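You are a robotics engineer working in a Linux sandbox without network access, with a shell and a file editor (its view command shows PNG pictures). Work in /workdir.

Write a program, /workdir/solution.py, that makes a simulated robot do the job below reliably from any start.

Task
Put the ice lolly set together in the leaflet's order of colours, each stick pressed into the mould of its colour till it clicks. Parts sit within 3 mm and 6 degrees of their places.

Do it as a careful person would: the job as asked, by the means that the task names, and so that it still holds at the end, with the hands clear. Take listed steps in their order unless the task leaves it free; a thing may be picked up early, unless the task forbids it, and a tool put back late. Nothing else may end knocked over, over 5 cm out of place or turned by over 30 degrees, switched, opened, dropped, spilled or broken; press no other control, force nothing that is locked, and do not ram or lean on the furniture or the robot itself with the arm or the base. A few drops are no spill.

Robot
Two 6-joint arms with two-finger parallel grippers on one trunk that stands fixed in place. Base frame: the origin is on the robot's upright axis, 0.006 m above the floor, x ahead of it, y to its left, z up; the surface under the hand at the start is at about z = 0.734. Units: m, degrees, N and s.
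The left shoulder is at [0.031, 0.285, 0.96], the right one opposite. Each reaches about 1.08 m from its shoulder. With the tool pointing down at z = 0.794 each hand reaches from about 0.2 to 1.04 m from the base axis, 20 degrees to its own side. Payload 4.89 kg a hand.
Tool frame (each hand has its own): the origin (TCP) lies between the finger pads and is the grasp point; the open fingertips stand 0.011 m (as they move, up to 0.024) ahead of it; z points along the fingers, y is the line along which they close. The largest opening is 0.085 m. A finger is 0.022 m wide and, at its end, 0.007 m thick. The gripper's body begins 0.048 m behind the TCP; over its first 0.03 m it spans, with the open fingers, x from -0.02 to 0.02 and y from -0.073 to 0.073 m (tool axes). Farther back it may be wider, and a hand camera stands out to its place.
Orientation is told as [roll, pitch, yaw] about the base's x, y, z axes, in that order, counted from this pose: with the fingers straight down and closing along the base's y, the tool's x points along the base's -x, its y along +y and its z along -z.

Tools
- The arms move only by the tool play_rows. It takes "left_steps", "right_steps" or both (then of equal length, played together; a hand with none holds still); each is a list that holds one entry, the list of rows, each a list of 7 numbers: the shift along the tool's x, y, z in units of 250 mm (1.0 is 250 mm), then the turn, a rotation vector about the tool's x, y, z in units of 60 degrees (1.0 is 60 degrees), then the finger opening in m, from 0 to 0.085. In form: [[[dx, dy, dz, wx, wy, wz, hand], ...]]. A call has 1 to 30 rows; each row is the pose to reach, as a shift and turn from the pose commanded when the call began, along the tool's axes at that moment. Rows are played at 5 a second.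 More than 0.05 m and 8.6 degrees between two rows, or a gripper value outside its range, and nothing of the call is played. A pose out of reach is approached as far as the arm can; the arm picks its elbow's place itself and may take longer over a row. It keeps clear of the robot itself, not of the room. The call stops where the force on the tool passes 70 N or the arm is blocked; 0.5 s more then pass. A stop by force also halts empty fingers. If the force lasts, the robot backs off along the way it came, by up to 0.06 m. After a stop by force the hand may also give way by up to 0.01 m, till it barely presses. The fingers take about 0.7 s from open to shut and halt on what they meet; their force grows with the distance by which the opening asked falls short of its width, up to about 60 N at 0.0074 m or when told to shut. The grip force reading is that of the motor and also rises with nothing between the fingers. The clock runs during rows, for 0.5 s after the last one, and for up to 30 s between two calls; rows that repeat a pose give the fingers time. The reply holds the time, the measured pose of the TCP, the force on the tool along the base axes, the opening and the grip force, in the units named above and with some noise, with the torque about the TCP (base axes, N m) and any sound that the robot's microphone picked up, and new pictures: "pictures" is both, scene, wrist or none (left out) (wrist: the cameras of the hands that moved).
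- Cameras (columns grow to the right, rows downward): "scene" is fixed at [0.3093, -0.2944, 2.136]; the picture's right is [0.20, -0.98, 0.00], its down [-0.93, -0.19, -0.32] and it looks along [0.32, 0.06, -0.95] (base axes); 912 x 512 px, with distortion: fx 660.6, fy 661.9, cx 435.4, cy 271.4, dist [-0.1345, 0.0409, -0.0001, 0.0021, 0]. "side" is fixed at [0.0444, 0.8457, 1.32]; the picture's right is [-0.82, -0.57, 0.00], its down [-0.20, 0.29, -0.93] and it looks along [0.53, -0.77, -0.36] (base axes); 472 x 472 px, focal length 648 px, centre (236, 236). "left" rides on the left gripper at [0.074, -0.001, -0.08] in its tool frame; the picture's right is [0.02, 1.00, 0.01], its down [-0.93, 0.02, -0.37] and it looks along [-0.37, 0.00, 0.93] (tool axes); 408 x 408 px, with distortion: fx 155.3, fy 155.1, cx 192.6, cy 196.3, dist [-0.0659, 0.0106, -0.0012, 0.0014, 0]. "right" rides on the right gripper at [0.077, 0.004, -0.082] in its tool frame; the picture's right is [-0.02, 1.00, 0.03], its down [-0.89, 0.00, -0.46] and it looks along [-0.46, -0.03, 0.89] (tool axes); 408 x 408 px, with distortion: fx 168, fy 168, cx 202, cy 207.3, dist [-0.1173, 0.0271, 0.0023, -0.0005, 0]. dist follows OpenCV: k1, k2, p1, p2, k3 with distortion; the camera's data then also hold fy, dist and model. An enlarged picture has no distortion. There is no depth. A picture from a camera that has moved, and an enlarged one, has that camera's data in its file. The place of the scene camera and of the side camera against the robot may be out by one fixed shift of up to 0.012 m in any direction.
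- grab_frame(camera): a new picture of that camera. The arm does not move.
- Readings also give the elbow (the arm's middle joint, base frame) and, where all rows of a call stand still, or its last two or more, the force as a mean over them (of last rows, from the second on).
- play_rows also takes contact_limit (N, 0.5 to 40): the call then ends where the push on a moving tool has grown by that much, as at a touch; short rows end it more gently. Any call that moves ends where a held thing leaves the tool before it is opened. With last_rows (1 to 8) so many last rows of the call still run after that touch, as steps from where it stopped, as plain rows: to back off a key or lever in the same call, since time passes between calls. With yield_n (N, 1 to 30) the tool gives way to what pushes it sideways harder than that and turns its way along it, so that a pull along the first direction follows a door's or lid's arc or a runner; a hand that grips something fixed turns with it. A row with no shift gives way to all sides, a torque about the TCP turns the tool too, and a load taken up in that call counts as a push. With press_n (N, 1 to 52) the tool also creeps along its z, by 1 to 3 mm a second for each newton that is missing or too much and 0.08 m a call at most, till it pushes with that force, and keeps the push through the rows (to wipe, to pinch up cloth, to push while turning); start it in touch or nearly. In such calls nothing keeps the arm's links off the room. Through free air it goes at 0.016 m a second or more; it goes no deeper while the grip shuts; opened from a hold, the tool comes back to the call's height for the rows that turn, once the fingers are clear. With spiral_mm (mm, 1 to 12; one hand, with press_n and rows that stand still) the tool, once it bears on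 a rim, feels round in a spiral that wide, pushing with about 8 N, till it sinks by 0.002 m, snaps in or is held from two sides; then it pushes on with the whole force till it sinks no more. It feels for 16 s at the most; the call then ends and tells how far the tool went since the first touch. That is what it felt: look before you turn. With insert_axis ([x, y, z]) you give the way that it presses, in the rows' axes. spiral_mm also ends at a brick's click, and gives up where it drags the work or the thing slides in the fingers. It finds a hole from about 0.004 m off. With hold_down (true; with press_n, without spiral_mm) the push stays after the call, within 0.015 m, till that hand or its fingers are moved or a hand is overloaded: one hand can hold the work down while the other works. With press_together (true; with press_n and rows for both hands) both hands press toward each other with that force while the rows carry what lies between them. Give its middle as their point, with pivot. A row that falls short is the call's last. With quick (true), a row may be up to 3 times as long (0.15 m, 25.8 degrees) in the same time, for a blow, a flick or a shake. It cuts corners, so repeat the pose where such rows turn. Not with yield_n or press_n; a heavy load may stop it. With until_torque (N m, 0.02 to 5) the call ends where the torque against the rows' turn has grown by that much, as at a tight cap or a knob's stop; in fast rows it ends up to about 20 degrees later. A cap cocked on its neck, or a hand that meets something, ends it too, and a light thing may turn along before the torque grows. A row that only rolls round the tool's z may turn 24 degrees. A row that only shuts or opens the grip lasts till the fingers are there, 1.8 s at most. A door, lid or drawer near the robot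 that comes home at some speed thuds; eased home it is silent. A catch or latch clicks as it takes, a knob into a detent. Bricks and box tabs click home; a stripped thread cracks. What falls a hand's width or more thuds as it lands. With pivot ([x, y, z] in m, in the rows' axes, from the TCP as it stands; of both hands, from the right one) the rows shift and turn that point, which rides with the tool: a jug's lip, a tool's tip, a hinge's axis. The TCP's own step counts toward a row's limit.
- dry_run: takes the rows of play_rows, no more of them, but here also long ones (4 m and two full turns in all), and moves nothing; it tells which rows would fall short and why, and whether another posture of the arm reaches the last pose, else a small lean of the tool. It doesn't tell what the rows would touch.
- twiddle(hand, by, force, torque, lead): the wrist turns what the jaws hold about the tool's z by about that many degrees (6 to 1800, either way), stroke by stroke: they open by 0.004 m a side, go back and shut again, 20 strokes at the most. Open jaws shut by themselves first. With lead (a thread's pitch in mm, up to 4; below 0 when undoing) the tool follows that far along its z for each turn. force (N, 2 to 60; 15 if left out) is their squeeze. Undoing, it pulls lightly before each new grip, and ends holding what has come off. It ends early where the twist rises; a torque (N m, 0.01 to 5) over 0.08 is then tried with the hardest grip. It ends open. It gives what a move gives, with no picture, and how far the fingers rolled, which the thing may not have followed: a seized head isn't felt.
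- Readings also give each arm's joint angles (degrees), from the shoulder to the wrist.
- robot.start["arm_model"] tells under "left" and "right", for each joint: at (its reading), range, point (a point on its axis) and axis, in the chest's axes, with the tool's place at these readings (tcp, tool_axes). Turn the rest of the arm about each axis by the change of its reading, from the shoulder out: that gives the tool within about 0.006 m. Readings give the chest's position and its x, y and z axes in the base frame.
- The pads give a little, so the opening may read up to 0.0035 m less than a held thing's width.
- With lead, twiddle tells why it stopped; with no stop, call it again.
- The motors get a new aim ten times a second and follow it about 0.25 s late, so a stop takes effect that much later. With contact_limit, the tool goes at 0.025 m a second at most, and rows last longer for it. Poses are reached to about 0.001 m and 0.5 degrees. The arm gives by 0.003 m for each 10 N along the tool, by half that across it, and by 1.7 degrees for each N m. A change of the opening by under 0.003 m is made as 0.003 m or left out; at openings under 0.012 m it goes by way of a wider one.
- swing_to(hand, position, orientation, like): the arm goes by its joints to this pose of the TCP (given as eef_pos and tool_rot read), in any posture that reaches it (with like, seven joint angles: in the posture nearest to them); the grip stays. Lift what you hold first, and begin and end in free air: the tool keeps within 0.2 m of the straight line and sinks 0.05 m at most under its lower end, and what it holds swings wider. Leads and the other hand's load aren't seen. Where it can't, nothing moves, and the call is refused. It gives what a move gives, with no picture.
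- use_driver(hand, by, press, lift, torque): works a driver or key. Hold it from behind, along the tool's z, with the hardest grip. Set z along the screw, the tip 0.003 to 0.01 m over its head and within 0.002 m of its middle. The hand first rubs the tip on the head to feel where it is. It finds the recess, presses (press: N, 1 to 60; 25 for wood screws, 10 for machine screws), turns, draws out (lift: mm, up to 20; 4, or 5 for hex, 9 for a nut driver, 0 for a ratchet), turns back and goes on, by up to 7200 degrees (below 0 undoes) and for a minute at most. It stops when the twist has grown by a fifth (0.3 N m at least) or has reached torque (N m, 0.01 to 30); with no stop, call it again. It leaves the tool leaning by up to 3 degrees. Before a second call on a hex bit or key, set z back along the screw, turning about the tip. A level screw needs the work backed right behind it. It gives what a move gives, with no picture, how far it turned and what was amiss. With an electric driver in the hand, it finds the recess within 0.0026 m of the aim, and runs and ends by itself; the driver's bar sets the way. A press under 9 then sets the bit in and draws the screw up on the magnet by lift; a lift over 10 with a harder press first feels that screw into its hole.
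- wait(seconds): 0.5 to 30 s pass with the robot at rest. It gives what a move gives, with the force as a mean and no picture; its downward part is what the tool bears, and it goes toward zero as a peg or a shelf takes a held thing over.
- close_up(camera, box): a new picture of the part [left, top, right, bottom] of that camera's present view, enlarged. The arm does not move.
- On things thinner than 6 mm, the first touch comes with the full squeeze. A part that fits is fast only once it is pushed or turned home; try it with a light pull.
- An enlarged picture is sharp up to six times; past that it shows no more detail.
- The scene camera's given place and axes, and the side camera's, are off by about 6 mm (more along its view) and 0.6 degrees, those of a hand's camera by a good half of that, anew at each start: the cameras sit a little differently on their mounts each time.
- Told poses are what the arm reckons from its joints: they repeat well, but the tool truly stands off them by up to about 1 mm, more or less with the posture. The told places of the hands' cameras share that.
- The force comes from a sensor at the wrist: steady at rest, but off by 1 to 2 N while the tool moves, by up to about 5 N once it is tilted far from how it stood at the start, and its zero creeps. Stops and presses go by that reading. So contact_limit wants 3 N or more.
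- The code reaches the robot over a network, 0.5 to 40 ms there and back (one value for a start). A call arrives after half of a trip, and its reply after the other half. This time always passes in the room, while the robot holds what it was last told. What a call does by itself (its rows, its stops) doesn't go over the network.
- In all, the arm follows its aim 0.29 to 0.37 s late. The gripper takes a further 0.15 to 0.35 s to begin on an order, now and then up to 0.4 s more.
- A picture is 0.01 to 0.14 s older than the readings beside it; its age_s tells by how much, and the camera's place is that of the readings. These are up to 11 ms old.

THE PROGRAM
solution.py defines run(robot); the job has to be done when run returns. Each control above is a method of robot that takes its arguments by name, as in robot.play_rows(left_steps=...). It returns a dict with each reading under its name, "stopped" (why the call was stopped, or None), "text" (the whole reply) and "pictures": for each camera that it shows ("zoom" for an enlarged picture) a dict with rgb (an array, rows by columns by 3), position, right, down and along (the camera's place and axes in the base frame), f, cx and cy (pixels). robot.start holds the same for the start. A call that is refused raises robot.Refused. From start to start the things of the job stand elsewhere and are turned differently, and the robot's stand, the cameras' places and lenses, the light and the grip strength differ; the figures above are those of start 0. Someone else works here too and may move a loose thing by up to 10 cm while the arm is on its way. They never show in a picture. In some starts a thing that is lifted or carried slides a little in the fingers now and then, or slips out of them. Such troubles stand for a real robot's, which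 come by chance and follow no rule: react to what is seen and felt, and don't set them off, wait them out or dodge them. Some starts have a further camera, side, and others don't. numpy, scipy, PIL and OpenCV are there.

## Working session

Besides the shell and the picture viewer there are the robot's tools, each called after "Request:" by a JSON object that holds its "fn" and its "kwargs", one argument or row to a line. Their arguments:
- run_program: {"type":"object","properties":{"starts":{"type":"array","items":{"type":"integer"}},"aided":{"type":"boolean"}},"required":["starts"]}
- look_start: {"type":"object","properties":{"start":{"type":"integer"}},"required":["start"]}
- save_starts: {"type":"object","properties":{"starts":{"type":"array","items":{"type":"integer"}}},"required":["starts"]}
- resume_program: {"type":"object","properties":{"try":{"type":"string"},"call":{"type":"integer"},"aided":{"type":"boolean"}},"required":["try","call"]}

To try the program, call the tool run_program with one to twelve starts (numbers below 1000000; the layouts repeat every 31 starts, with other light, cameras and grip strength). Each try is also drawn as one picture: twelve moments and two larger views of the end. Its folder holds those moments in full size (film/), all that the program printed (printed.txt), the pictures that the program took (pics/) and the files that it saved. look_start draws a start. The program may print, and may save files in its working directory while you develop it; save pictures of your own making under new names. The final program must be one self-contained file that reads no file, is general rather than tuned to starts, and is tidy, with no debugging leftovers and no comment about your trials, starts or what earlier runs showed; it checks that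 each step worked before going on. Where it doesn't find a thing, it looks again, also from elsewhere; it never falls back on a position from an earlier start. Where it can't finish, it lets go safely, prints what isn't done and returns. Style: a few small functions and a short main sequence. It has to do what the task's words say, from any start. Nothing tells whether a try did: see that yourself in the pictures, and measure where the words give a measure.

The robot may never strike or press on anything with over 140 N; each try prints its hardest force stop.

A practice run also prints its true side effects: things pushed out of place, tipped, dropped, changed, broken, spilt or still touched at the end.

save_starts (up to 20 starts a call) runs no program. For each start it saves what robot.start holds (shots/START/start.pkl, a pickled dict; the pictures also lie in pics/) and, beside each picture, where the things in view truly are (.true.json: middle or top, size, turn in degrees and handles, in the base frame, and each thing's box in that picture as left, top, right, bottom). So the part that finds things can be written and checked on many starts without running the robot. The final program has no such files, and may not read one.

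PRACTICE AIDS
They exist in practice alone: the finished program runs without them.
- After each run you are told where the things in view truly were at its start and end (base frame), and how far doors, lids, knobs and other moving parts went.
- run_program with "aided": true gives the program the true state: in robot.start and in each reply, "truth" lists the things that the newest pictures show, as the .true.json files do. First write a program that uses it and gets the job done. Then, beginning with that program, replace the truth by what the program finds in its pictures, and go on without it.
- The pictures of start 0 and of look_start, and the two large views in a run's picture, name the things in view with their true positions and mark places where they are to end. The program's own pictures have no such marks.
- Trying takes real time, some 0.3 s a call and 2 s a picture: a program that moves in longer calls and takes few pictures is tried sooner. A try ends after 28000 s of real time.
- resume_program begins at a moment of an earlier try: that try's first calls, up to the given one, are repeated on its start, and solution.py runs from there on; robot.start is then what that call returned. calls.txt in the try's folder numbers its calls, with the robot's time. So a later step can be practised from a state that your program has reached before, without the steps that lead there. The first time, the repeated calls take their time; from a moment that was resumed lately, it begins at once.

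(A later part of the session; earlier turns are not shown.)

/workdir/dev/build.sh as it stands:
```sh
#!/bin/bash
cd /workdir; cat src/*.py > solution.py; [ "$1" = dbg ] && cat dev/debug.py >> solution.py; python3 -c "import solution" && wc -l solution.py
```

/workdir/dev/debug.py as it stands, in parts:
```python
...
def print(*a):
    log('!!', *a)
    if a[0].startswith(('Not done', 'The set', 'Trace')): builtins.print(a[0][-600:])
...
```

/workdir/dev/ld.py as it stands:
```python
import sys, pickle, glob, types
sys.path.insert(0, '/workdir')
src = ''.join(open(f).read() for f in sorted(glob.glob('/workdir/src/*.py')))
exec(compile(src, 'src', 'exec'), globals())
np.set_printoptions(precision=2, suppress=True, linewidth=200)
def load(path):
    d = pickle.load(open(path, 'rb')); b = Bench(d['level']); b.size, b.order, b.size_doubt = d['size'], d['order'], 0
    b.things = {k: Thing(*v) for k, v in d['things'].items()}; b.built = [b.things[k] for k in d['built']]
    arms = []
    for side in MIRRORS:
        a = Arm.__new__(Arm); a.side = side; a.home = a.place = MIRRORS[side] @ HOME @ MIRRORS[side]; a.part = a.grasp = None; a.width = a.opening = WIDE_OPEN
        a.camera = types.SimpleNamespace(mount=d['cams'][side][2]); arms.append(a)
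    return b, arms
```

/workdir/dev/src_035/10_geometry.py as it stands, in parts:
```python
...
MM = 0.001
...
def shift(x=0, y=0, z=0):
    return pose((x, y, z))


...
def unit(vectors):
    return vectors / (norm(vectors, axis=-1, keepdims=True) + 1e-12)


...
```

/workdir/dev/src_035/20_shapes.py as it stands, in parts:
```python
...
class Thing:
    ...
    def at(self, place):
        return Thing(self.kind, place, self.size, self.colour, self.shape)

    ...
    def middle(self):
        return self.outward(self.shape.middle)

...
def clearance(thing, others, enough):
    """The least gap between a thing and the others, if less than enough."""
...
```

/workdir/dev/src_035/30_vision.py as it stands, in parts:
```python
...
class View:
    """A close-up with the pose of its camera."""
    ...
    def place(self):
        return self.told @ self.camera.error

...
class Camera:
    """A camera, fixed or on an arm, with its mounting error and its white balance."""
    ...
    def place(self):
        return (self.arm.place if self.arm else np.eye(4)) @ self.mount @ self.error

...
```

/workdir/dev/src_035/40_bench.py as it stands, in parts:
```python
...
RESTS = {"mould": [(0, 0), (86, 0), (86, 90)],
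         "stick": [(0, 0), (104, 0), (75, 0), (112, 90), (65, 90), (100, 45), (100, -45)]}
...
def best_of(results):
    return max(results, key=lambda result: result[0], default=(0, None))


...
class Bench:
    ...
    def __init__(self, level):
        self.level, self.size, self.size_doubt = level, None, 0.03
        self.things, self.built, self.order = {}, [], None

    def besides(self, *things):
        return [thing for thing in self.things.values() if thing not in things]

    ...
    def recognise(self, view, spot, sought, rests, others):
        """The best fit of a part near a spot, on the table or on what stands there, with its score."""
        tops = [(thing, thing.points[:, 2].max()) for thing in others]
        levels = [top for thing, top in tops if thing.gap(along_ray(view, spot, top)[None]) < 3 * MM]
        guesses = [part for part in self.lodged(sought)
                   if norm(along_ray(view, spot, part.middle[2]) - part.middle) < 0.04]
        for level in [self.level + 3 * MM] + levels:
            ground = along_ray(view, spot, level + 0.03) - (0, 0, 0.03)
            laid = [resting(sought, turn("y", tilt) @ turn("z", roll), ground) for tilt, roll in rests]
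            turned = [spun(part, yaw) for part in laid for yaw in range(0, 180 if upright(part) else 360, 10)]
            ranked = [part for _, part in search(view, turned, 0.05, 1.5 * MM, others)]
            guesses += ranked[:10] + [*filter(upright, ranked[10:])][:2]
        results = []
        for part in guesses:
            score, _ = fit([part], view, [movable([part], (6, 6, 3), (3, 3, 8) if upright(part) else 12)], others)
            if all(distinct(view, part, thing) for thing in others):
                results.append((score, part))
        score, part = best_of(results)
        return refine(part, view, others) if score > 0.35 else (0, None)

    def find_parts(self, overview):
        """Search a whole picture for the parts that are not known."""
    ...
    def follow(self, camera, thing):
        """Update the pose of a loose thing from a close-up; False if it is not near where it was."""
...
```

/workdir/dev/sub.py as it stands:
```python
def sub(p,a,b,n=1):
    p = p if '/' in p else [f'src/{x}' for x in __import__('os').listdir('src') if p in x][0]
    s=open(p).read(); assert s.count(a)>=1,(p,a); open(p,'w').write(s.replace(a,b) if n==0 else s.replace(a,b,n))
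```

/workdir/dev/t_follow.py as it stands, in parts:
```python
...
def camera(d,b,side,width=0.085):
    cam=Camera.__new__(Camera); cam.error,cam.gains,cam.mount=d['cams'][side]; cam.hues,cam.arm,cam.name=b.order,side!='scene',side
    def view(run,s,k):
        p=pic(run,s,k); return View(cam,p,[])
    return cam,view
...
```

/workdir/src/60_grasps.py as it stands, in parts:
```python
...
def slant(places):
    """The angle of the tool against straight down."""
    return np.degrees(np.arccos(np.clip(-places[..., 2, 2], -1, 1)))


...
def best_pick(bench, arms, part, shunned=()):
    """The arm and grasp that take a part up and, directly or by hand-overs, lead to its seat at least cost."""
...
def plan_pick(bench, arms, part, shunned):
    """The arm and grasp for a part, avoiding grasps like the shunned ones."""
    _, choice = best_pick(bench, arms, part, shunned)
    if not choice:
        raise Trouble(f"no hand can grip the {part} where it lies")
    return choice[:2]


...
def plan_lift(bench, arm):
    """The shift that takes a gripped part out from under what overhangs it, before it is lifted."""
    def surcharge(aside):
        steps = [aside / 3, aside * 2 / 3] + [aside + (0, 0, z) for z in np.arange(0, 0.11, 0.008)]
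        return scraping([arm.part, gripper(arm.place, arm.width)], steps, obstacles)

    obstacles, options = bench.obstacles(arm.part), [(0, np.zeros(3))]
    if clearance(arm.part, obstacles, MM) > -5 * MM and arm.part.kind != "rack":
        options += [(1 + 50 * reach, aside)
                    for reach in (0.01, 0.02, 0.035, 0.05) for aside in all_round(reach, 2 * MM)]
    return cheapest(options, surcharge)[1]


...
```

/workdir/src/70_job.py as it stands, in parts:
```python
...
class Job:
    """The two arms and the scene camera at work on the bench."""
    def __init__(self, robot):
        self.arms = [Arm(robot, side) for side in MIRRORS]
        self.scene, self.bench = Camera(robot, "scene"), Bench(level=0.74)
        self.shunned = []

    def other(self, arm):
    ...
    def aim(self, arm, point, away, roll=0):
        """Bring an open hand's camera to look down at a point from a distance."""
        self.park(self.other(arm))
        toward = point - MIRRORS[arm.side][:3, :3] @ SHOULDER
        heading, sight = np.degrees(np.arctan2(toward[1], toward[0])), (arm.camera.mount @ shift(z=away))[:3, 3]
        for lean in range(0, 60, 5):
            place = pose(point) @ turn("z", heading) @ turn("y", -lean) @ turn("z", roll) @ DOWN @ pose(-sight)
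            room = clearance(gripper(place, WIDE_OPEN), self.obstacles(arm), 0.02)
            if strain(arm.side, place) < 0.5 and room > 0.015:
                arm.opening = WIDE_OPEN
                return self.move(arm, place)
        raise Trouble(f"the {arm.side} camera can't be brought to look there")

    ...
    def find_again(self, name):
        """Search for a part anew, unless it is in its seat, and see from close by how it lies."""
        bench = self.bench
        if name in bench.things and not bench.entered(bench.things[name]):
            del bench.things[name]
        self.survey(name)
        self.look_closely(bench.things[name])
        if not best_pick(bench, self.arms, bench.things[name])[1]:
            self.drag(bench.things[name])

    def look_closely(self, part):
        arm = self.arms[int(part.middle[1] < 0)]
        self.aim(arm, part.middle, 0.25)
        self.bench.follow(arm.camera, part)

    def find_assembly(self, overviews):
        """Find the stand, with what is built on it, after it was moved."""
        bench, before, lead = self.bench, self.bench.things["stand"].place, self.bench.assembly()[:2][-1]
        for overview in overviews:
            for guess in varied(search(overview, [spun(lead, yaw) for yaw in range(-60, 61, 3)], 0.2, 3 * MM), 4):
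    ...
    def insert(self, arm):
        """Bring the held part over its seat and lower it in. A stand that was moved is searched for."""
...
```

View /workdir/v/a.jpg

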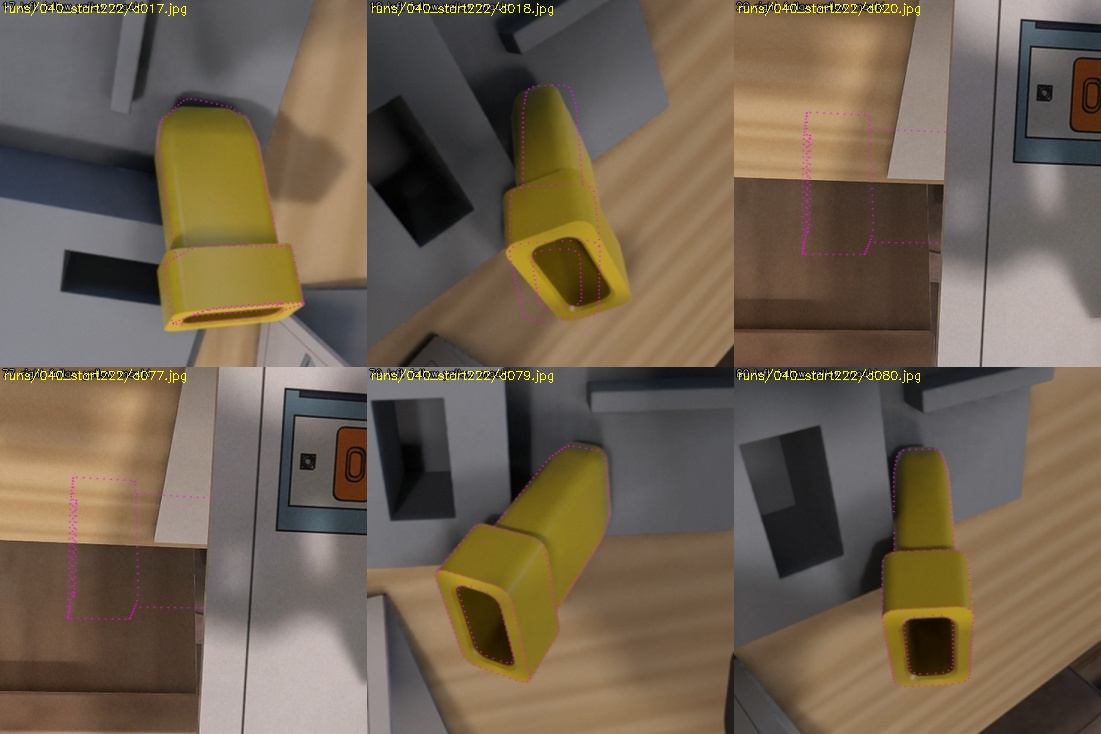

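```bash
cd /workdir && head -22 runs/040_start222/log.txt | tail -12 | cut -c1-150; python3 - <<'E'
import sys; sys.path.insert(0,'/workdir/dev')
from ld import *
import os
for d in sorted(glob.glob('runs/0[34][0-9]_start*')):
    fs=sorted(glob.glob(d+'/bench*'))
    if not fs: continue
    b,arms=load(fs[0])
    if b.built or 'rack' not in b.things: continue
    r=b.things['rack']
    out={}
    for t in b.besides(r):
        if t.kind in RESTS:
            g=[round(1000*float(clearance(r.at(shift(z=z)@r.place),[t],.02)),1) for z in np.arange(0,.09,.01)]
            if min(g)<6: out[str(t)]=g
    if out: print(d,out)
E
```

```text
[45 #51] plan rack left top w61 skew 0 lean 0 cost 0.0 slant 0 room [0. 6.] 0.4s
[65 #53] follow left rack True 0.86 moved [ 0.6  0.8 -0.1] err [-0.1  1.   0.2] tilt 0/0 d7
[65 #53] plan rack left top w61 skew 0 lean 0 cost 0.0 slant 0 room [0. 6.] 0.3s
[72 #57]  gripped 60.7/60.8
[78 #60]  held 0.75 slid [ 0.2 -0.1  0.5  0.3  0.1  0.1] err [0.5 0.8 0.1] tilt 1/0 d8
[78 #61]  stand True 0.76 moved [-0.4  0.6 -0.2] d9
[84 #63]   . left {'contact_limit': 5} [783.7 -13.5 838.7] F [-0.3  0.5  1.8] g 0.0607 r8 force on the tool chang 
[84 #63]  feel True [-0.4 -0.   0.2]
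[84 #63]  press False [-0.4 -0.   0.2]
[87 #66]  stand True 0.7 moved [-0.1 -0.6  0.4] d10
[87 #66] SEATED rack 0.72 [ 0.1  0.1 -0.1] err [0.3 0.5 0.5] tilt 0/0 d11
[87 #66] plan purple mould left top w49 skew 0 lean 0 cost 0.0 slant 0 room [0. 6.] 0.4s
runs/030_start98 {'yellow mould': [-0.0, 0.1, 0.3, 0.4, -0.3, -3.8, -3.5, -1.3, 8.7]}
runs/031_start98 {'yellow mould': [-0.0, 0.1, 0.3, 0.4, -0.2, -3.7, -3.5, -1.3, 8.7]}
runs/040_start222 {'yellow mould': [0.3, 0.4, 0.5, 0.6, -0.0, -3.6, -3.3, -1.4, 8.6]}
runs/040_start223 {'orange mould': [9.3, 9.3, 9.4, 7.9, 5.6, 5.6, 5.6, 5.7, 10.7]}
```

```bash
cd /workdir && python3 - <<'E'
import sys; sys.path.insert(0,'dev')
from sub import sub
sub('60_','''> -5 * MM and arm.part.kind != "rack":''','''> -5 * MM:''')
sub('70_','''for lean in range(0, 60, 5):''','''for lean in [*range(0, 60, 5), *range(-5, -45, -5)]:''')
sub('40_','''        self.things, self.built, self.order = {}, [], None
''','''        self.things, self.built, self.order, self.doubted = {}, [], None, []
''')
sub('40_','''                score, part = best_of(results)
                if score > 0.55:
''','''                score, part = best_of(results)
                score -= sum(0.15 for place in self.doubted if part and norm(part.middle - place) < 0.03)
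                if score > 0.55:
''')
sub('70_','''        self.look_closely(bench.things[name])
        if not best_pick(bench, self.arms, bench.things[name])[1]:
''','''        if self.look_closely(bench.things[name]) and not best_pick(bench, self.arms, bench.things[name])[1]:
''')
sub('70_','''    def look_closely(self, part):
        arm = self.arms[int(part.middle[1] < 0)]
        self.aim(arm, part.middle, 0.25)
        self.bench.follow(arm.camera, part)
''','''    def look_closely(self, part):
        """Whether a hand's camera finds a part where it seems to be; if not, that place is doubted."""
        arm = self.arms[int(part.middle[1] < 0)]
        self.aim(arm, part.middle, 0.25)
        seen = self.bench.follow(arm.camera, part)
        if not seen:
            self.bench.doubted.append(part.middle)
        return seen
''')
sub('70_','''        self.shunned = []
        if not self.attempt''','''        self.shunned, self.bench.doubted = [], []
        if not self.attempt''')
E
python3 - <<'E'
import sys; sys.path.insert(0,'/workdir/dev')
from ld import *
import time
for d in sorted(glob.glob('runs/0[34][014]_start*')):
    fs=sorted(glob.glob(d+'/bench*'))
    if not fs: continue
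    b,arms=load(fs[0])
    if b.built or 'rack' not in b.things: continue
    r=b.things['rack']
    a,g=plan_pick(b,arms,r,[]); a.place=r.place@g.hold; a.part=r; a.grasp=g; a.width=g.width
    t=time.time(); s=plan_lift(b,a)
    if s.any() or time.time()-t>1: print(d,s*1000,round(time.time()-t,1))
# where can the camera be aimed?
b,arms=load('runs/040_start217/'+sorted(glob.glob('runs/040_start217/bench*'))[1].split('/')[-1])
j=Job.__new__(Job); j.arms=arms; j.bench=b; j.park=lambda *a:None; j.move=lambda a,p:p
for x in np.arange(.35,1.2,.1):
    row=''
    for y in np.arange(-.8,.81,.1):
        try: row+='%4.0f'%slant(j.aim(arms[int(y<0)],np.array([x,y,b.level+.01]),.25))
        except Trouble: row+='   X'
    print('%.2f'%x,row)
E
```

```text
runs/030_start98 [8.66 5.   2.  ] 0.1
runs/031_start98 [8.66 5.   2.  ] 0.1
runs/040_start222 [8.66 5.   2.  ] 0.1
0.35    0   0   5  10  10   5   0   0   0   0   0   5  10  10   5   0   0
0.45    0   0   0   0   0   0   0   0   0   0   0   0   0   0   0   0   0
0.55    0   0   0   0   0   0   0   0   0   0   0   0   0   0   0   0   0
0.65    0   0   0   0   0   0   0   0   0   0   0   0   0   0   0   0   0
0.75    0   0   0   0   0   0  30   0   0   0   0   0   0   0   0   0   0
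0.85    0   0   0   0   0   0   0   0   0   0   0   0   0   0   0   0   0
0.95   10   5   0   0   0   0   0   5  10   5   5   0   0   0   0   5  10
1.05   25  20  15  15  15  15  15  20  25  20  15  15  15  15  15  20  25
1.15   40  35  30   X   X   X   X   X   X  40  35  30  30  30  30  35  45
```

```bash
cd /workdir && cat > dev/t_lean.py <<'E'
import sys; sys.path.insert(0,'/workdir/dev')
import ld
from ld import *
import json,time
d='runs/040_start222'; fs=sorted(glob.glob(d+'/bench*')); D=pickle.load(open(fs[0],'rb'))
b,arms=load(fs[0]); b1,_=load(fs[1]); p0=b.things['yellow mould']; b=b1; b.things['yellow mould']=p0
def cam(name):
    c=Camera.__new__(Camera); c.name=name; c.arm=name!='scene'; c.error,c.gains,c.mount=D['cams'][name]; c.hues=b.order; return c
views=[]
for f in sorted(glob.glob(d+'/pics/*_zoom.json')):
    j=json.load(open(f)); n=int(f.split('/')[-1][:3])
    if n>100 and j['position'][2]<1.5 and unit(p0.middle-np.array(j['position']))@j['along']>.99:
        j['rgb']=cv2.imread(f[:-4]+'png')[...,::-1]; j.setdefault('f',j.get('fx')); views.append((n,View(cam('left'),j)))
print([n for n,_ in views]); start=p0.place
best=[0]; f0=ld.fit
def f(*a,**k):
    r=f0(*a,**k); best[0]=max(best[0],r[0]); return r
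ld.fit=f
for chain_ in (True,False):
  p0.place=start
  for n,v in views:
    if not chain_: p0.place=start
    v.camera.look=lambda *a,v=v:v; best[0]=0; t=time.time()
    ok=b.follow(v.camera,p0); print(n,ok,round(best[0],2),p0.middle*1000,'tilt %.0f'%np.degrees(np.arccos(p0.place[2,2])),round(time.time()-t,1))
E
OMP_NUM_THREADS=1 python3 dev/t_lean.py
```

```text
[693]
693 False 0.33 [962.62 305.85 797.36] tilt 1 1.1
693 False 0.33 [962.62 305.85 797.36] tilt 1 1.0
```

```bash
cd /workdir && python3 - <<'E'
s=open('dev/t_lean.py').read()
s=s.replace("and unit(p0.middle-np.array(j['position']))@j['along']>.99:","and norm(p0.middle-j['position'])<.3 and (lambda l: l[2]>0 and norm(j['f']*l[:2]/l[2]+(j['cx'],j['cy'])-204)<110)(np.array([j[k] for k in ('right','down','along')])@(p0.middle-j['position'])):")
open('dev/t_lean.py','w').write(s)
E
python3 -c "
import json;print(json.load(open('/workdir/runs/040_start222/pics/693_zoom.json')))"; OMP_NUM_THREADS=1 python3 dev/t_lean.py
```

```text
{'position': [0.8512, 0.3038, 1.0023], 'right': [0.1592, 0.9842, 0.0776], 'down': [0.8315, -0.176, 0.527], 'along': [0.5323, -0.0194, -0.8463], 'f': 714.7, 'cx': 208.0, 'cy': 212.2, 'age_s': 0.05}
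[103, 693, 695]
103 False 0.48 [962.62 305.85 797.36] tilt 1 1.1
693 False 0.33 [962.62 305.85 797.36] tilt 1 1.0
695 False 0.53 [962.62 305.85 797.36] tilt 1 1.1
103 False 0.48 [962.62 305.85 797.36] tilt 1 1.1
693 False 0.33 [962.62 305.85 797.36] tilt 1 1.0
695 False 0.53 [962.62 305.85 797.36] tilt 1 1.1
```

```bash
cd /workdir && sed -i 's/if n>100 and/if n>90 and/' dev/t_lean.py && OMP_NUM_THREADS=1 python3 dev/t_lean.py && python3 - <<'E'
import sys; sys.path.insert(0,'dev')
from sub import sub
sub('40_','itertools.product((22, 45, 68, 90, 112, 135), (0, 45, 90, -45))','itertools.product(range(15, 136, 15), (0, 45, 90, -45))')
E
OMP_NUM_THREADS=1 python3 dev/t_lean.py
```

```text
[100, 103, 693, 695]
100 True 0.64 [977.   295.53 793.05] tilt 40 1.1
103 False 0.51 [977.   295.53 793.05] tilt 40 1.3
693 True 0.78 [975.82 296.68 797.04] tilt 34 0.2
695 True 0.85 [975.45 296.92 797.38] tilt 34 0.2
100 True 0.64 [977.   295.53 793.05] tilt 40 1.1
103 False 0.48 [962.62 305.85 797.36] tilt 1 1.1
693 False 0.33 [962.62 305.85 797.36] tilt 1 1.0
695 False 0.53 [962.62 305.85 797.36] tilt 1 1.1
[100, 103, 693, 695]
100 True 0.9 [974.64 297.13 798.03] tilt 34 1.5
103 True 0.85 [974.84 296.79 797.81] tilt 34 0.2
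693 True 0.79 [975.31 296.73 797.61] tilt 34 0.2
695 True 0.85 [975.37 296.9  797.44] tilt 34 0.2
100 True 0.9 [974.64 297.13 798.03] tilt 34 1.5
103 False 0.48 [962.62 305.85 797.36] tilt 1 1.5
693 True 0.77 [976.02 296.66 796.84] tilt 34 1.5
695 False 0.53 [962.62 305.85 797.36] tilt 1 1.5
```

```bash
cd /workdir; dev/build.sh dbg
```

```text
1924 solution.py
```

Request:
{"fn": "run_program", "kwargs": {
  "starts": [222,224,225,226,227,228,229,230,232,233,234,235],
  "aided": true
}}

```text
start 222: the program ran to its end; ended at 1253 s after 687 calls; force stops 0; side effects: none; picture: runs/041_start222/film.png
truly, at the start (base frame, m): lolly stand middle [0.784, -0.013, 0.795], turned -84.0 degrees; lolly rack middle [0.861, 0.367, 0.774], turned -9.0 degrees; lolly mould middle [0.852, 0.271, 0.799], turned -100.0 degrees; lolly mould middle [0.962, 0.305, 0.799], turned 97.0 degrees; lolly mould middle [0.769, 0.284, 0.799], turned 79.0 degrees; lolly mould middle [0.979, -0.077, 0.793], turned -87.0 degrees; lolly mould middle [0.903, 0.071, 0.793], turned 75.0 degrees; lolly mould middle [0.697, 0.235, 0.799], turned 139.0 degrees; lolly stick middle [1.001, -0.136, 0.775], turned 1.0 degrees; lolly stick middle [0.719, -0.263, 0.771], turned 66.0 degrees; lolly stick middle [0.733, -0.352, 0.768], turned -101.0 degrees; lolly stick middle [0.695, -0.198, 0.768], turned -113.0 degrees; lolly stick middle [0.865, -0.316, 0.803], turned -92.0 degrees; lolly stick middle [0.869, -0.24, 0.803], turned -93.0 degrees; stick board middle [0.862, -0.278, 0.773], turned -93.0 degrees; yellow t-shirt middle [0.853, -0.514, 0.782], its own corners (two of the hem, then the upper outer ends) [[0.773, -0.526, 0.75], [0.845, -0.505, 0.75],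 [0.904, -0.611, 0.75], [0.793, -0.447, 0.75]], the middle of its top edge [0.946, -0.532, 0.75], 20% lying open
truly, at the end (base frame, m): lolly stand middle [0.784, -0.016, 0.795], turned -84.0 degrees; lolly rack middle [0.784, -0.016, 0.828], turned -84.0 degrees; lolly mould middle [0.773, 0.083, 0.811], turned -84.0 degrees; lolly mould middle [0.778, 0.044, 0.811], turned -84.0 degrees; lolly mould middle [0.782, 0.004, 0.811], turned 96.0 degrees; lolly mould middle [0.786, -0.035, 0.811], turned 96.0 degrees; lolly mould middle [0.79, -0.075, 0.811], turned 96.0 degrees; lolly mould middle [0.794, -0.115, 0.811], turned 96.0 degrees; lolly stick middle [0.774, 0.083, 0.849], turned 96.0 degrees; lolly stick middle [0.778, 0.044, 0.849], turned -84.0 degrees; lolly stick middle [0.783, 0.004, 0.849], turned -84.0 degrees; lolly stick middle [0.786, -0.035, 0.849], turned -85.0 degrees; lolly stick middle [0.79, -0.075, 0.849], turned -84.0 degrees; lolly stick middle [0.794, -0.115, 0.849], turned -84.0 degrees
The set is put together.

start 224: the program ran to its end; ended at 554 s after 306 calls; force stops 0; side effects: none; picture: runs/041_start224/film.png
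truly, at the start (base frame, m): lolly stand middle [0.765, 0.006, 0.777], turned -97.0 degrees; lolly rack middle [0.872, 0.365, 0.756], turned 172.0 degrees; lolly mould middle [0.976, 0.065, 0.775], turned 146.0 degrees; lolly mould middle [0.731, 0.265, 0.782], turned -177.0 degrees; lolly mould middle [0.793, 0.281, 0.782], turned 84.0 degrees; lolly mould middle [1.037, 0.262, 0.775], turned -31.0 degrees; lolly mould middle [0.883, -0.092, 0.775], turned -121.0 degrees; lolly mould middle [0.876, 0.271, 0.782], turned -95.0 degrees; lolly stick middle [0.756, -0.171, 0.752], turned 131.0 degrees; lolly stick middle [0.821, -0.235, 0.785], turned 83.0 degrees; lolly stick middle [0.878, -0.377, 0.751], turned -142.0 degrees; lolly stick middle [0.812, -0.309, 0.785], turned -102.0 degrees; lolly stick middle [0.693, -0.252, 0.785], turned -68.0 degrees; lolly stick middle [0.967, -0.32, 0.751], turned -67.0 degrees; mould board middle [0.872, 0.277, 0.755], turned -96.0 degrees; stick board middle [0.812, -0.271, 0.755], turned -97.0 degrees
truly, at the end (base frame, m): lolly stand middle [0.765, 0.006, 0.777], turned -97.0 degrees; lolly rack middle [0.765, 0.006, 0.811], turned 83.0 degrees; lolly mould middle [0.777, 0.104, 0.794], turned -96.0 degrees; lolly mould middle [0.772, 0.066, 0.794], turned -98.0 degrees; lolly mould middle [0.768, 0.026, 0.794], turned 83.0 degrees; lolly mould middle [0.763, -0.013, 0.794], turned -97.0 degrees; lolly mould middle [0.758, -0.052, 0.794], turned -97.0 degrees; lolly mould middle [0.753, -0.092, 0.794], turned -97.0 degrees; lolly stick middle [0.778, 0.104, 0.831], turned -96.0 degrees; lolly stick middle [0.773, 0.066, 0.831], turned 82.0 degrees; lolly stick middle [0.768, 0.026, 0.831], turned -97.0 degrees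; lolly stick middle [0.763, -0.013, 0.831], turned -97.0 degrees; lolly stick middle [0.759, -0.053, 0.831], turned -97.0 degrees; lolly stick middle [0.754, -0.092, 0.831], turned -97.0 degrees
The set is put together.

start 225: the program ran to its end; ended at 670 s after 341 calls; force stops 0; side effects: none; picture: runs/041_start225/film.png
truly, at the start (base frame, m): lolly stand middle [0.754, -0.045, 0.781], turned -142.0 degrees; lolly rack middle [0.862, 0.299, 0.761], turned 178.0 degrees; lolly mould middle [1.093, 0.25, 0.779], turned 61.0 degrees; lolly mould middle [0.799, 0.141, 0.785], turned 94.0 degrees; lolly mould middle [0.873, 0.217, 0.785], turned 94.0 degrees; lolly mould middle [0.961, -0.115, 0.779], turned 7.0 degrees; lolly mould middle [0.692, 0.151, 0.779], turned 100.0 degrees; lolly mould middle [0.795, 0.212, 0.785], turned 94.0 degrees; lolly stick middle [0.722, -0.342, 0.752], turned 63.0 degrees; lolly stick middle [0.884, -0.295, 0.788], turned 98.0 degrees; lolly stick middle [0.977, -0.417, 0.753], turned -150.0 degrees; lolly stick middle [0.898, -0.365, 0.788], turned 102.0 degrees; lolly stick middle [0.729, -0.235, 0.753], turned -145.0 degrees; lolly stick middle [0.721, -0.422, 0.753], turned -108.0 degrees; stick board middle [0.886, -0.331, 0.76], turned -78.0 degrees; yellow t-shirt middle [0.848, -0.575, 0.771], its own corners (two of the hem, then the upper outer ends) [[0.768, -0.584, 0.74], [0.841, -0.566, 0.739], [0.896, -0.673, 0.739], [0.791, -0.506, 0.739]], the middle of its top edge [0.94, -0.596, 0.74], 20% lying open
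truly, at the end (base frame, m): lolly stand middle [0.754, -0.046, 0.781], turned -142.0 degrees; lolly rack middle [0.754, -0.046, 0.812], turned -142.0 degrees; lolly mould middle [0.828, 0.011, 0.797], turned 38.0 degrees; lolly mould middle [0.799, -0.012, 0.797], turned 38.0 degrees; lolly mould middle [0.769, -0.034, 0.797], turned 38.0 degrees; lolly mould middle [0.74, -0.057, 0.797], turned 38.0 degrees; lolly mould middle [0.71, -0.08, 0.797], turned 38.0 degrees; lolly mould middle [0.681, -0.103, 0.797], turned 37.0 degrees; lolly stick middle [0.828, 0.01, 0.831], turned -142.0 degrees; lolly stick middle [0.798, -0.011, 0.832], turned 38.0 degrees; lolly stick middle [0.769, -0.034, 0.831], turned -143.0 degrees; lolly stick middle [0.74, -0.057, 0.831], turned 38.0 degrees; lolly stick middle [0.71, -0.08, 0.832], turned -142.0 degrees; lolly stick middle [0.681, -0.103, 0.831], turned -143.0 degrees
The set is put together.

start 226: the program ran to its end; ended at 614 s after 330 calls; force stops 0; side effects: none; picture: runs/041_start226/film.png
truly, at the start (base frame, m): lolly stand middle [0.752, 0.061, 0.773], turned -78.0 degrees; lolly rack middle [0.852, 0.427, 0.753], turned 2.0 degrees; lolly mould middle [0.87, 0.108, 0.771], turned -96.0 degrees; lolly mould middle [0.909, 0.038, 0.771], turned 134.0 degrees; lolly mould middle [0.709, 0.308, 0.771], turned 8.0 degrees; lolly mould middle [0.655, 0.361, 0.751], turned 77.0 degrees; lolly mould middle [0.861, 0.338, 0.777], turned -91.0 degrees; lolly mould middle [0.956, 0.142, 0.771], turned -3.0 degrees; lolly stick middle [0.848, -0.059, 0.752], turned -106.0 degrees; lolly stick middle [0.708, -0.132, 0.751], turned 60.0 degrees; lolly stick middle [0.891, -0.056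, 0.745], turned 122.0 degrees; lolly stick middle [1.056, -0.188, 0.745], turned 22.0 degrees; lolly stick middle [0.85, -0.165, 0.78], turned 97.0 degrees; lolly stick middle [0.854, -0.234, 0.78], turned 90.0 degrees; mould board middle [0.856, 0.343, 0.752], turned -88.0 degrees
truly, at the end (base frame, m): lolly stand middle [0.751, 0.061, 0.773], turned -78.0 degrees; lolly rack middle [0.751, 0.061, 0.804], turned -78.0 degrees; lolly mould middle [0.733, 0.151, 0.788], turned -78.0 degrees; lolly mould middle [0.74, 0.114, 0.788], turned 102.0 degrees; lolly mould middle [0.748, 0.079, 0.788], turned -78.0 degrees; lolly mould middle [0.755, 0.042, 0.788], turned 102.0 degrees; lolly mould middle [0.763, 0.007, 0.788], turned -78.0 degrees; lolly mould middle [0.771, -0.029, 0.788], turned -78.0 degrees; lolly stick middle [0.733, 0.151, 0.823], turned -78.0 degrees; lolly stick middle [0.741, 0.115, 0.823], turned -78.0 degrees; lolly stick middle [0.748, 0.079, 0.823], turned -78.0 degrees; lolly stick middle [0.756, 0.042, 0.823], turned -78.0 degrees; lolly stick middle [0.763, 0.007, 0.823], turned 102.0 degrees; lolly stick middle [0.771, -0.029, 0.823], turned 102.0 degrees
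The set is put together.

start 227: the program ran to its end; ended at 533 s after 310 calls; force stops 0; side effects: none; picture: runs/041_start227/film.png
truly, at the start (base frame, m): lolly stand middle [0.744, -0.025, 0.793], turned -76.0 degrees; lolly rack middle [0.793, 0.369, 0.775], turned 6.0 degrees; lolly mould middle [0.833, 0.037, 0.791], turned -170.0 degrees; lolly mould middle [0.936, 0.104, 0.791], turned -145.0 degrees; lolly mould middle [0.725, 0.267, 0.799], turned 96.0 degrees; lolly mould middle [0.667, 0.204, 0.799], turned -82.0 degrees; lolly mould middle [0.808, 0.276, 0.799], turned 96.0 degrees; lolly mould middle [1.001, 0.314, 0.791], turned 42.0 degrees; lolly stick middle [0.702, -0.252, 0.768], turned -146.0 degrees; lolly stick middle [0.703, -0.334, 0.766], turned 85.0 degrees; lolly stick middle [0.949, -0.087, 0.763], turned 96.0 degrees; lolly stick middle [0.863, -0.057, 0.763], turned 135.0 degrees; lolly stick middle [0.864, -0.247, 0.801], turned -84.0 degrees; lolly stick middle [0.872, -0.323, 0.801], turned -84.0 degrees; yellow t-shirt middle [0.852, -0.528, 0.781], its own corners (two of the hem, then the upper outer ends) [[0.773, -0.544, 0.749], [0.844, -0.52, 0.749], [0.908, -0.622, 0.748], [0.789, -0.464, 0.748]], the middle of its top edge [0.946, -0.542, 0.749], 20% lying open; stick board middle [0.863, -0.286, 0.771], turned -84.0 degrees
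truly, at the end (base frame, m): lolly stand middle [0.744, -0.026, 0.793], turned -76.0 degrees; lolly rack middle [0.744, -0.025, 0.827], turned 104.0 degrees; lolly mould middle [0.719, 0.072, 0.81], turned 104.0 degrees; lolly mould middle [0.729, 0.033, 0.81], turned -76.0 degrees; lolly mould middle [0.74, -0.007, 0.81], turned 104.0 degrees; lolly mould middle [0.749, -0.044, 0.81], turned -76.0 degrees; lolly mould middle [0.759, -0.083, 0.81], turned 104.0 degrees; lolly mould middle [0.769, -0.122, 0.81], turned -76.0 degrees; lolly stick middle [0.719, 0.072, 0.848], turned 104.0 degrees; lolly stick middle [0.729, 0.033, 0.848], turned -76.0 degrees; lolly stick middle [0.739, -0.007, 0.848], turned -76.0 degrees; lolly stick middle [0.749, -0.044, 0.848], turned 104.0 degrees; lolly stick middle [0.76, -0.083, 0.848], turned -76.0 degrees; lolly stick middle [0.768, -0.122, 0.848], turned -76.0 degrees
The set is put together.

start 228: the program ran to its end; ended at 607 s after 320 calls; force stops 0; side effects: none; picture: runs/041_start228/film.png
truly, at the start (base frame, m): lolly stand middle [0.719, 0.024, 0.776], turned 56.0 degrees; lolly rack middle [0.847, 0.437, 0.758], turned 2.0 degrees; lolly mould middle [0.939, -0.023, 0.774], turned -180.0 degrees; lolly mould middle [0.854, 0.345, 0.782], turned 91.0 degrees; lolly mould middle [0.635, 0.285, 0.743], turned 174.0 degrees; lolly mould middle [0.978, 0.162, 0.774], turned 151.0 degrees; lolly mould middle [0.893, 0.132, 0.774], turned -169.0 degrees; lolly mould middle [0.772, 0.269, 0.781], turned 91.0 degrees; lolly stick middle [0.637, -0.182, 0.747], turned 55.0 degrees; lolly stick middle [0.861, -0.251, 0.784], turned -90.0 degrees; lolly stick middle [0.927,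 -0.36, 0.747], turned -128.0 degrees; lolly stick middle [0.855, -0.177, 0.784], turned 91.0 degrees; lolly stick middle [0.701, -0.241, 0.752], turned -141.0 degrees; lolly stick middle [0.977, -0.118, 0.747], turned 107.0 degrees; mould board middle [0.848, 0.35, 0.756], turned -89.0 degrees; stick board middle [0.853, -0.215, 0.755], turned -85.0 degrees
truly, at the end (base frame, m): lolly stand middle [0.719, 0.024, 0.776], turned 56.0 degrees; lolly rack middle [0.719, 0.024, 0.81], turned 56.0 degrees; lolly mould middle [0.664, -0.057, 0.793], turned 56.0 degrees; lolly mould middle [0.686, -0.024, 0.793], turned 56.0 degrees; lolly mould middle [0.708, 0.008, 0.793], turned -124.0 degrees; lolly mould middle [0.73, 0.041, 0.793], turned 56.0 degrees; lolly mould middle [0.753, 0.073, 0.793], turned -124.0 degrees; lolly mould middle [0.775, 0.106, 0.793], turned 56.0 degrees; lolly stick middle [0.664, -0.057, 0.83], turned 56.0 degrees; lolly stick middle [0.686, -0.024, 0.83], turned -124.0 degrees; lolly stick middle [0.708, 0.009, 0.83], turned -125.0 degrees; lolly stick middle [0.731, 0.041, 0.83], turned 56.0 degrees; lolly stick middle [0.753, 0.073, 0.83], turned -124.0 degrees; lolly stick middle [0.775, 0.105, 0.83], turned -124.0 degrees
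The set is put together.

start 229: the program ran to its end; ended at 662 s after 362 calls; force stops 0; side effects: none; picture: runs/041_start229/film.png
truly, at the start (base frame, m): lolly stand middle [0.726, -0.041, 0.777], turned 28.0 degrees; lolly rack middle [0.796, 0.37, 0.757], turned 11.0 degrees; lolly mould middle [0.819, 0.281, 0.781], turned -79.0 degrees; lolly mould middle [0.777, 0.101, 0.775], turned -88.0 degrees; lolly mould middle [0.688, 0.225, 0.781], turned 167.0 degrees; lolly mould middle [0.909, 0.116, 0.745], turned -81.0 degrees; lolly mould middle [1.09, 0.272, 0.775], turned 71.0 degrees; lolly mould middle [0.755, 0.194, 0.781], turned -79.0 degrees; lolly stick middle [0.914, -0.065, 0.748], turned 180.0 degrees; lolly stick middle [0.679, -0.313, 0.754], turned -101.0 degrees; lolly stick middle [0.92, -0.403, 0.748], turned -166.0 degrees; lolly stick middle [0.689, -0.177, 0.748], turned -15.0 degrees; lolly stick middle [0.806, -0.226, 0.784], turned -82.0 degrees; lolly stick middle [0.815, -0.298, 0.784], turned -82.0 degrees; mould board middle [0.814, 0.285, 0.756], turned -79.0 degrees; stick board middle [0.806, -0.263, 0.756], turned -82.0 degrees
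truly, at the end (base frame, m): lolly stand middle [0.727, -0.04, 0.777], turned 28.0 degrees; lolly rack middle [0.727, -0.04, 0.809], turned 28.0 degrees; lolly mould middle [0.643, -0.084, 0.793], turned -152.0 degrees; lolly mould middle [0.677, -0.066, 0.793], turned -152.0 degrees; lolly mould middle [0.71, -0.048, 0.793], turned -152.0 degrees; lolly mould middle [0.744, -0.031, 0.793], turned 28.0 degrees; lolly mould middle [0.777, -0.013, 0.793], turned 28.0 degrees; lolly mould middle [0.811, 0.004, 0.793], turned -152.0 degrees; lolly stick middle [0.643, -0.084, 0.828], turned -152.0 degrees; lolly stick middle [0.677, -0.066, 0.829], turned -152.0 degrees; lolly stick middle [0.711, -0.049, 0.828], turned -152.0 degrees; lolly stick middle [0.744, -0.031, 0.828], turned 28.0 degrees; lolly stick middle [0.777, -0.014, 0.828], turned -152.0 degrees; lolly stick middle [0.811, 0.004, 0.828], turned -153.0 degrees
The set is put together.

start 230: the program ran to its end; ended at 637 s after 348 calls; force stops 0; side effects: none; picture: runs/041_start230/film.png
truly, at the start (base frame, m): lolly stand middle [0.742, -0.039, 0.783], turned -77.0 degrees; lolly rack middle [0.81, 0.337, 0.762], turned -171.0 degrees; lolly mould middle [0.929, 0.099, 0.781], turned -171.0 degrees; lolly mould middle [0.816, 0.254, 0.787], turned 94.0 degrees; lolly mould middle [0.588, 0.217, 0.749], turned -164.0 degrees; lolly mould middle [0.822, 0.179, 0.787], turned 94.0 degrees; lolly mould middle [0.844, 0.057, 0.781], turned -20.0 degrees; lolly mould middle [0.739, 0.173, 0.787], turned 94.0 degrees; lolly stick middle [0.695, -0.309, 0.751], turned 30.0 degrees; lolly stick middle [0.662, -0.207, 0.753], turned 126.0 degrees; lolly stick middle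 [0.869, -0.04, 0.753], turned -139.0 degrees; lolly stick middle [0.977, -0.11, 0.753], turned 153.0 degrees; lolly stick middle [0.869, -0.334, 0.791], turned -87.0 degrees; lolly stick middle [0.869, -0.258, 0.791], turned -90.0 degrees; mould board middle [0.811, 0.259, 0.761], turned -86.0 degrees; stick board middle [0.864, -0.296, 0.761], turned -90.0 degrees
truly, at the end (base frame, m): lolly stand middle [0.743, -0.039, 0.783], turned -77.0 degrees; lolly rack middle [0.743, -0.039, 0.816], turned 103.0 degrees; lolly mould middle [0.72, 0.057, 0.8], turned 104.0 degrees; lolly mould middle [0.729, 0.019, 0.8], turned 103.0 degrees; lolly mould middle [0.739, -0.02, 0.8], turned 103.0 degrees; lolly mould middle [0.748, -0.059, 0.8], turned 103.0 degrees; lolly mould middle [0.757, -0.097, 0.8], turned -77.0 degrees; lolly mould middle [0.766, -0.136, 0.8], turned -77.0 degrees; lolly stick middle [0.721, 0.058, 0.837], turned -76.0 degrees; lolly stick middle [0.729, 0.019, 0.837], turned -77.0 degrees; lolly stick middle [0.739, -0.02, 0.837], turned -77.0 degrees; lolly stick middle [0.748, -0.059, 0.837], turned -77.0 degrees; lolly stick middle [0.758, -0.097, 0.837], turned -77.0 degrees; lolly stick middle [0.767, -0.136, 0.837], turned -77.0 degrees
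The set is put together.

start 232: the program ran to its end; ended at 655 s after 353 calls; force stops 0; side effects: none; picture: runs/041_start232/film.png
truly, at the start (base frame, m): lolly stand middle [0.734, -0.034, 0.777], turned -7.0 degrees; lolly rack middle [0.848, 0.315, 0.757], turned 180.0 degrees; lolly mould middle [0.776, 0.082, 0.775], turned -60.0 degrees; lolly mould middle [0.951, -0.003, 0.775], turned -172.0 degrees; lolly mould middle [0.858, 0.222, 0.78], turned -94.0 degrees; lolly mould middle [0.696, 0.221, 0.775], turned -131.0 degrees; lolly mould middle [0.782, 0.227, 0.78], turned -94.0 degrees; lolly mould middle [1.047, 0.216, 0.775], turned 61.0 degrees; lolly stick middle [0.823, -0.205, 0.749], turned 1.0 degrees; lolly stick middle [0.689, -0.334, 0.755], turned 73.0 degrees; lolly stick middle [0.999, -0.405, 0.749], turned 105.0 degrees; lolly stick middle [0.915, -0.21, 0.749], turned -51.0 degrees; lolly stick middle [0.827, -0.309, 0.784], turned 92.0 degrees; lolly stick middle [0.83, -0.378, 0.784], turned 92.0 degrees; mould board middle [0.854, 0.227, 0.757], turned -94.0 degrees; red flannel middle [0.838, 0.464, 0.75], its own corners [[0.832, 0.464, 0.738], [0.935, 0.547, 0.739], [0.937, 0.367, 0.738], [0.689, 0.415, 0.737]], 50% lying open
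truly, at the end (base frame, m): lolly stand middle [0.735, -0.034, 0.777], turned -7.0 degrees; lolly rack middle [0.736, -0.035, 0.807], turned 173.0 degrees; lolly mould middle [0.646, -0.024, 0.792], turned -7.0 degrees; lolly mould middle [0.682, -0.028, 0.792], turned 173.0 degrees; lolly mould middle [0.718, -0.032, 0.792], turned -7.0 degrees; lolly mould middle [0.754, -0.037, 0.792], turned 173.0 degrees; lolly mould middle [0.79, -0.042, 0.792], turned 173.0 degrees; lolly mould middle [0.825, -0.046, 0.792], turned 173.0 degrees; lolly stick middle [0.646, -0.024, 0.826], turned 173.0 degrees; lolly stick middle [0.682, -0.028, 0.826], turned -7.0 degrees; lolly stick middle [0.718, -0.033, 0.826], turned -7.0 degrees; lolly stick middle [0.754, -0.038, 0.826], turned 173.0 degrees; lolly stick middle [0.79, -0.041, 0.826], turned 173.0 degrees; lolly stick middle [0.825, -0.046, 0.826], turned 172.0 degrees
The set is put together.

start 233: the program ran to its end; ended at 666 s after 335 calls; force stops 0; side effects: none; picture: runs/041_start233/film.png
truly, at the start (base frame, m): lolly stand middle [0.721, -0.021, 0.78], turned -24.0 degrees; lolly rack middle [0.861, 0.337, 0.76], turned -168.0 degrees; lolly mould middle [1.095, 0.27, 0.778], turned -94.0 degrees; lolly mould middle [0.858, 0.258, 0.784], turned 94.0 degrees; lolly mould middle [0.729, 0.198, 0.784], turned -175.0 degrees; lolly mould middle [0.986, 0.077, 0.778], turned -100.0 degrees; lolly mould middle [0.677, 0.202, 0.778], turned 160.0 degrees; lolly mould middle [0.782, 0.179, 0.784], turned 94.0 degrees; lolly stick middle [0.72, -0.205, 0.755], turned 96.0 degrees; lolly stick middle [0.877, -0.258, 0.788], turned -95.0 degrees; lolly stick middle [0.797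, -0.381, 0.755], turned -35.0 degrees; lolly stick middle [0.871, -0.331, 0.788], turned -92.0 degrees; lolly stick middle [0.71, -0.3, 0.755], turned 109.0 degrees; lolly stick middle [0.969, -0.15, 0.751], turned 129.0 degrees; stick board middle [0.869, -0.294, 0.759], turned -94.0 degrees; yellow t-shirt middle [0.847, -0.524, 0.769], its own corners (two of the hem, then the upper outer ends) [[0.767, -0.535, 0.737], [0.84, -0.515, 0.737], [0.897, -0.622, 0.737], [0.789, -0.456, 0.737]], the middle of its top edge [0.94, -0.544, 0.737], 20% lying open
truly, at the end (base frame, m): lolly stand middle [0.722, -0.021, 0.78], turned -24.0 degrees; lolly rack middle [0.722, -0.022, 0.813], turned 156.0 degrees; lolly mould middle [0.634, 0.017, 0.796], turned -24.0 degrees; lolly mould middle [0.669, 0.002, 0.796], turned -24.0 degrees; lolly mould middle [0.705, -0.013, 0.796], turned 156.0 degrees; lolly mould middle [0.74, -0.03, 0.796], turned -24.0 degrees; lolly mould middle [0.775, -0.045, 0.796], turned 156.0 degrees; lolly mould middle [0.81, -0.06, 0.796], turned 156.0 degrees; lolly stick middle [0.634, 0.017, 0.832], turned -24.0 degrees; lolly stick middle [0.669, 0.002, 0.832], turned -24.0 degrees; lolly stick middle [0.705, -0.013, 0.833], turned -24.0 degrees; lolly stick middle [0.74, -0.03, 0.833], turned -24.0 degrees; lolly stick middle [0.775, -0.045, 0.832], turned -24.0 degrees; lolly stick middle [0.81, -0.06, 0.832], turned -24.0 degrees
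The set is put together.

start 234: the program ran to its end; ended at 637 s after 339 calls; force stops 0; side effects: none; picture: runs/041_start234/film.png
truly, at the start (base frame, m): lolly stand middle [0.764, 0.159, 0.793], turned -98.0 degrees; lolly rack middle [0.803, 0.537, 0.773], turned 6.0 degrees; lolly mould middle [0.817, 0.447, 0.797], turned -84.0 degrees; lolly mould middle [0.872, 0.286, 0.791], turned 89.0 degrees; lolly mould middle [0.612, 0.311, 0.762], turned 30.0 degrees; lolly mould middle [0.951, 0.232, 0.791], turned 53.0 degrees; lolly mould middle [0.648, 0.214, 0.791], turned 59.0 degrees; lolly mould middle [0.746, 0.369, 0.797], turned -84.0 degrees; lolly stick middle [0.878, 0.191, 0.765], turned 76.0 degrees; lolly stick middle [0.873, -0.162, 0.801], turned 90.0 degrees; lolly stick middle [0.898, 0.042, 0.765], turned 144.0 degrees; lolly stick middle [0.73, -0.162, 0.771], turned 69.0 degrees; lolly stick middle [0.753, -0.034, 0.765], turned 71.0 degrees; lolly stick middle [0.872, -0.091, 0.801], turned 90.0 degrees; mould board middle [0.811, 0.452, 0.773], turned -84.0 degrees; stick board middle [0.868, -0.126, 0.773], turned -90.0 degrees
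truly, at the end (base frame, m): lolly stand middle [0.764, 0.159, 0.793], turned -98.0 degrees; lolly rack middle [0.764, 0.159, 0.825], turned -98.0 degrees; lolly mould middle [0.777, 0.252, 0.809], turned -98.0 degrees; lolly mould middle [0.772, 0.215, 0.809], turned 82.0 degrees; lolly mould middle [0.767, 0.178, 0.809], turned -98.0 degrees; lolly mould middle [0.762, 0.141, 0.809], turned -98.0 degrees; lolly mould middle [0.756, 0.104, 0.809], turned 82.0 degrees; lolly mould middle [0.752, 0.067, 0.809], turned -98.0 degrees; lolly stick middle [0.778, 0.252, 0.844], turned -98.0 degrees; lolly stick middle [0.772, 0.215, 0.844], turned 82.0 degrees; lolly stick middle [0.767, 0.178, 0.844], turned 82.0 degrees; lolly stick middle [0.762, 0.141, 0.844], turned -98.0 degrees; lolly stick middle [0.756, 0.104, 0.844], turned -98.0 degrees; lolly stick middle [0.752, 0.067, 0.844], turned 82.0 degrees
The set is put together.

start 235: the program ran to its end; ended at 583 s after 331 calls; force stops 0; side effects: none; picture: runs/041_start235/film.png
truly, at the start (base frame, m): lolly stand middle [0.702, 0.098, 0.776], turned -36.0 degrees; lolly rack middle [0.813, 0.487, 0.757], turned 1.0 degrees; lolly mould middle [0.911, 0.249, 0.774], turned 175.0 degrees; lolly mould middle [0.908, 0.075, 0.774], turned -25.0 degrees; lolly mould middle [0.748, 0.411, 0.779], turned 89.0 degrees; lolly mould middle [0.822, 0.409, 0.779], turned 87.0 degrees; lolly mould middle [1.002, 0.383, 0.774], turned 146.0 degrees; lolly mould middle [0.67, 0.372, 0.774], turned 20.0 degrees; lolly stick middle [0.736, -0.052, 0.749], turned -14.0 degrees; lolly stick middle [0.644, -0.08, 0.749], turned 106.0 degrees; lolly stick middle [0.937, -0.025, 0.749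], turned -50.0 degrees; lolly stick middle [0.839, -0.178, 0.783], turned -92.0 degrees; lolly stick middle [0.836, -0.11, 0.783], turned 93.0 degrees; lolly stick middle [0.843, -0.254, 0.749], turned -168.0 degrees; mould board middle [0.817, 0.414, 0.756], turned -91.0 degrees; yellow t-shirt middle [0.81, -0.385, 0.768], its own corners (two of the hem, then the upper outer ends) [[0.729, -0.396, 0.736], [0.802, -0.376, 0.736], [0.86, -0.482, 0.736], [0.751, -0.317, 0.736]], the middle of its top edge [0.902, -0.405, 0.737], 20% lying open
truly, at the end (base frame, m): lolly stand middle [0.702, 0.098, 0.776], turned -36.0 degrees; lolly rack middle [0.702, 0.098, 0.806], turned 144.0 degrees; lolly mould middle [0.631, 0.15, 0.791], turned 144.0 degrees; lolly mould middle [0.659, 0.129, 0.791], turned -36.0 degrees; lolly mould middle [0.687, 0.109, 0.791], turned 144.0 degrees; lolly mould middle [0.717, 0.088, 0.791], turned 144.0 degrees; lolly mould middle [0.745, 0.067, 0.791], turned 144.0 degrees; lolly mould middle [0.773, 0.046, 0.791], turned -36.0 degrees; lolly stick middle [0.631, 0.151, 0.824], turned 144.0 degrees; lolly stick middle [0.659, 0.129, 0.824], turned -36.0 degrees; lolly stick middle [0.688, 0.109, 0.824], turned 145.0 degrees; lolly stick middle [0.717, 0.088, 0.824], turned -36.0 degrees; lolly stick middle [0.745, 0.067, 0.824], turned 145.0 degrees; lolly stick middle [0.773, 0.047, 0.824], turned -36.0 degrees
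The set is put together.
```

```bash
cd /workdir && dev/tr 041 | cut -c1-160; grep -H "lift aside" runs/041*/log.txt
```

```text
== 041_start222
  Trouble: the green mould slipped out of the fingers. #136
  Trouble: the purple stick is not to be seen. #254
  Trouble: the purple stick is not where it was. #290
  Trouble: the purple stick is not to be seen. #336 #383 #424 #467
== 041_start224
== 041_start225
== 041_start226
== 041_start227
== 041_start228
== 041_start229
== 041_start230
== 041_start232
== 041_start233
== 041_start234
== 041_start235
  Trouble: the right arm stopped short: stopped in row 2 (right hand): the arm was blocked; the commanded pose is now the measured one. #220
runs/041_start222/log.txt:[74 #57]  lift aside [8.7 5.  2. ]
runs/041_start224/log.txt:[280 #167]  lift aside [ 8.7 -5.   2. ]
```

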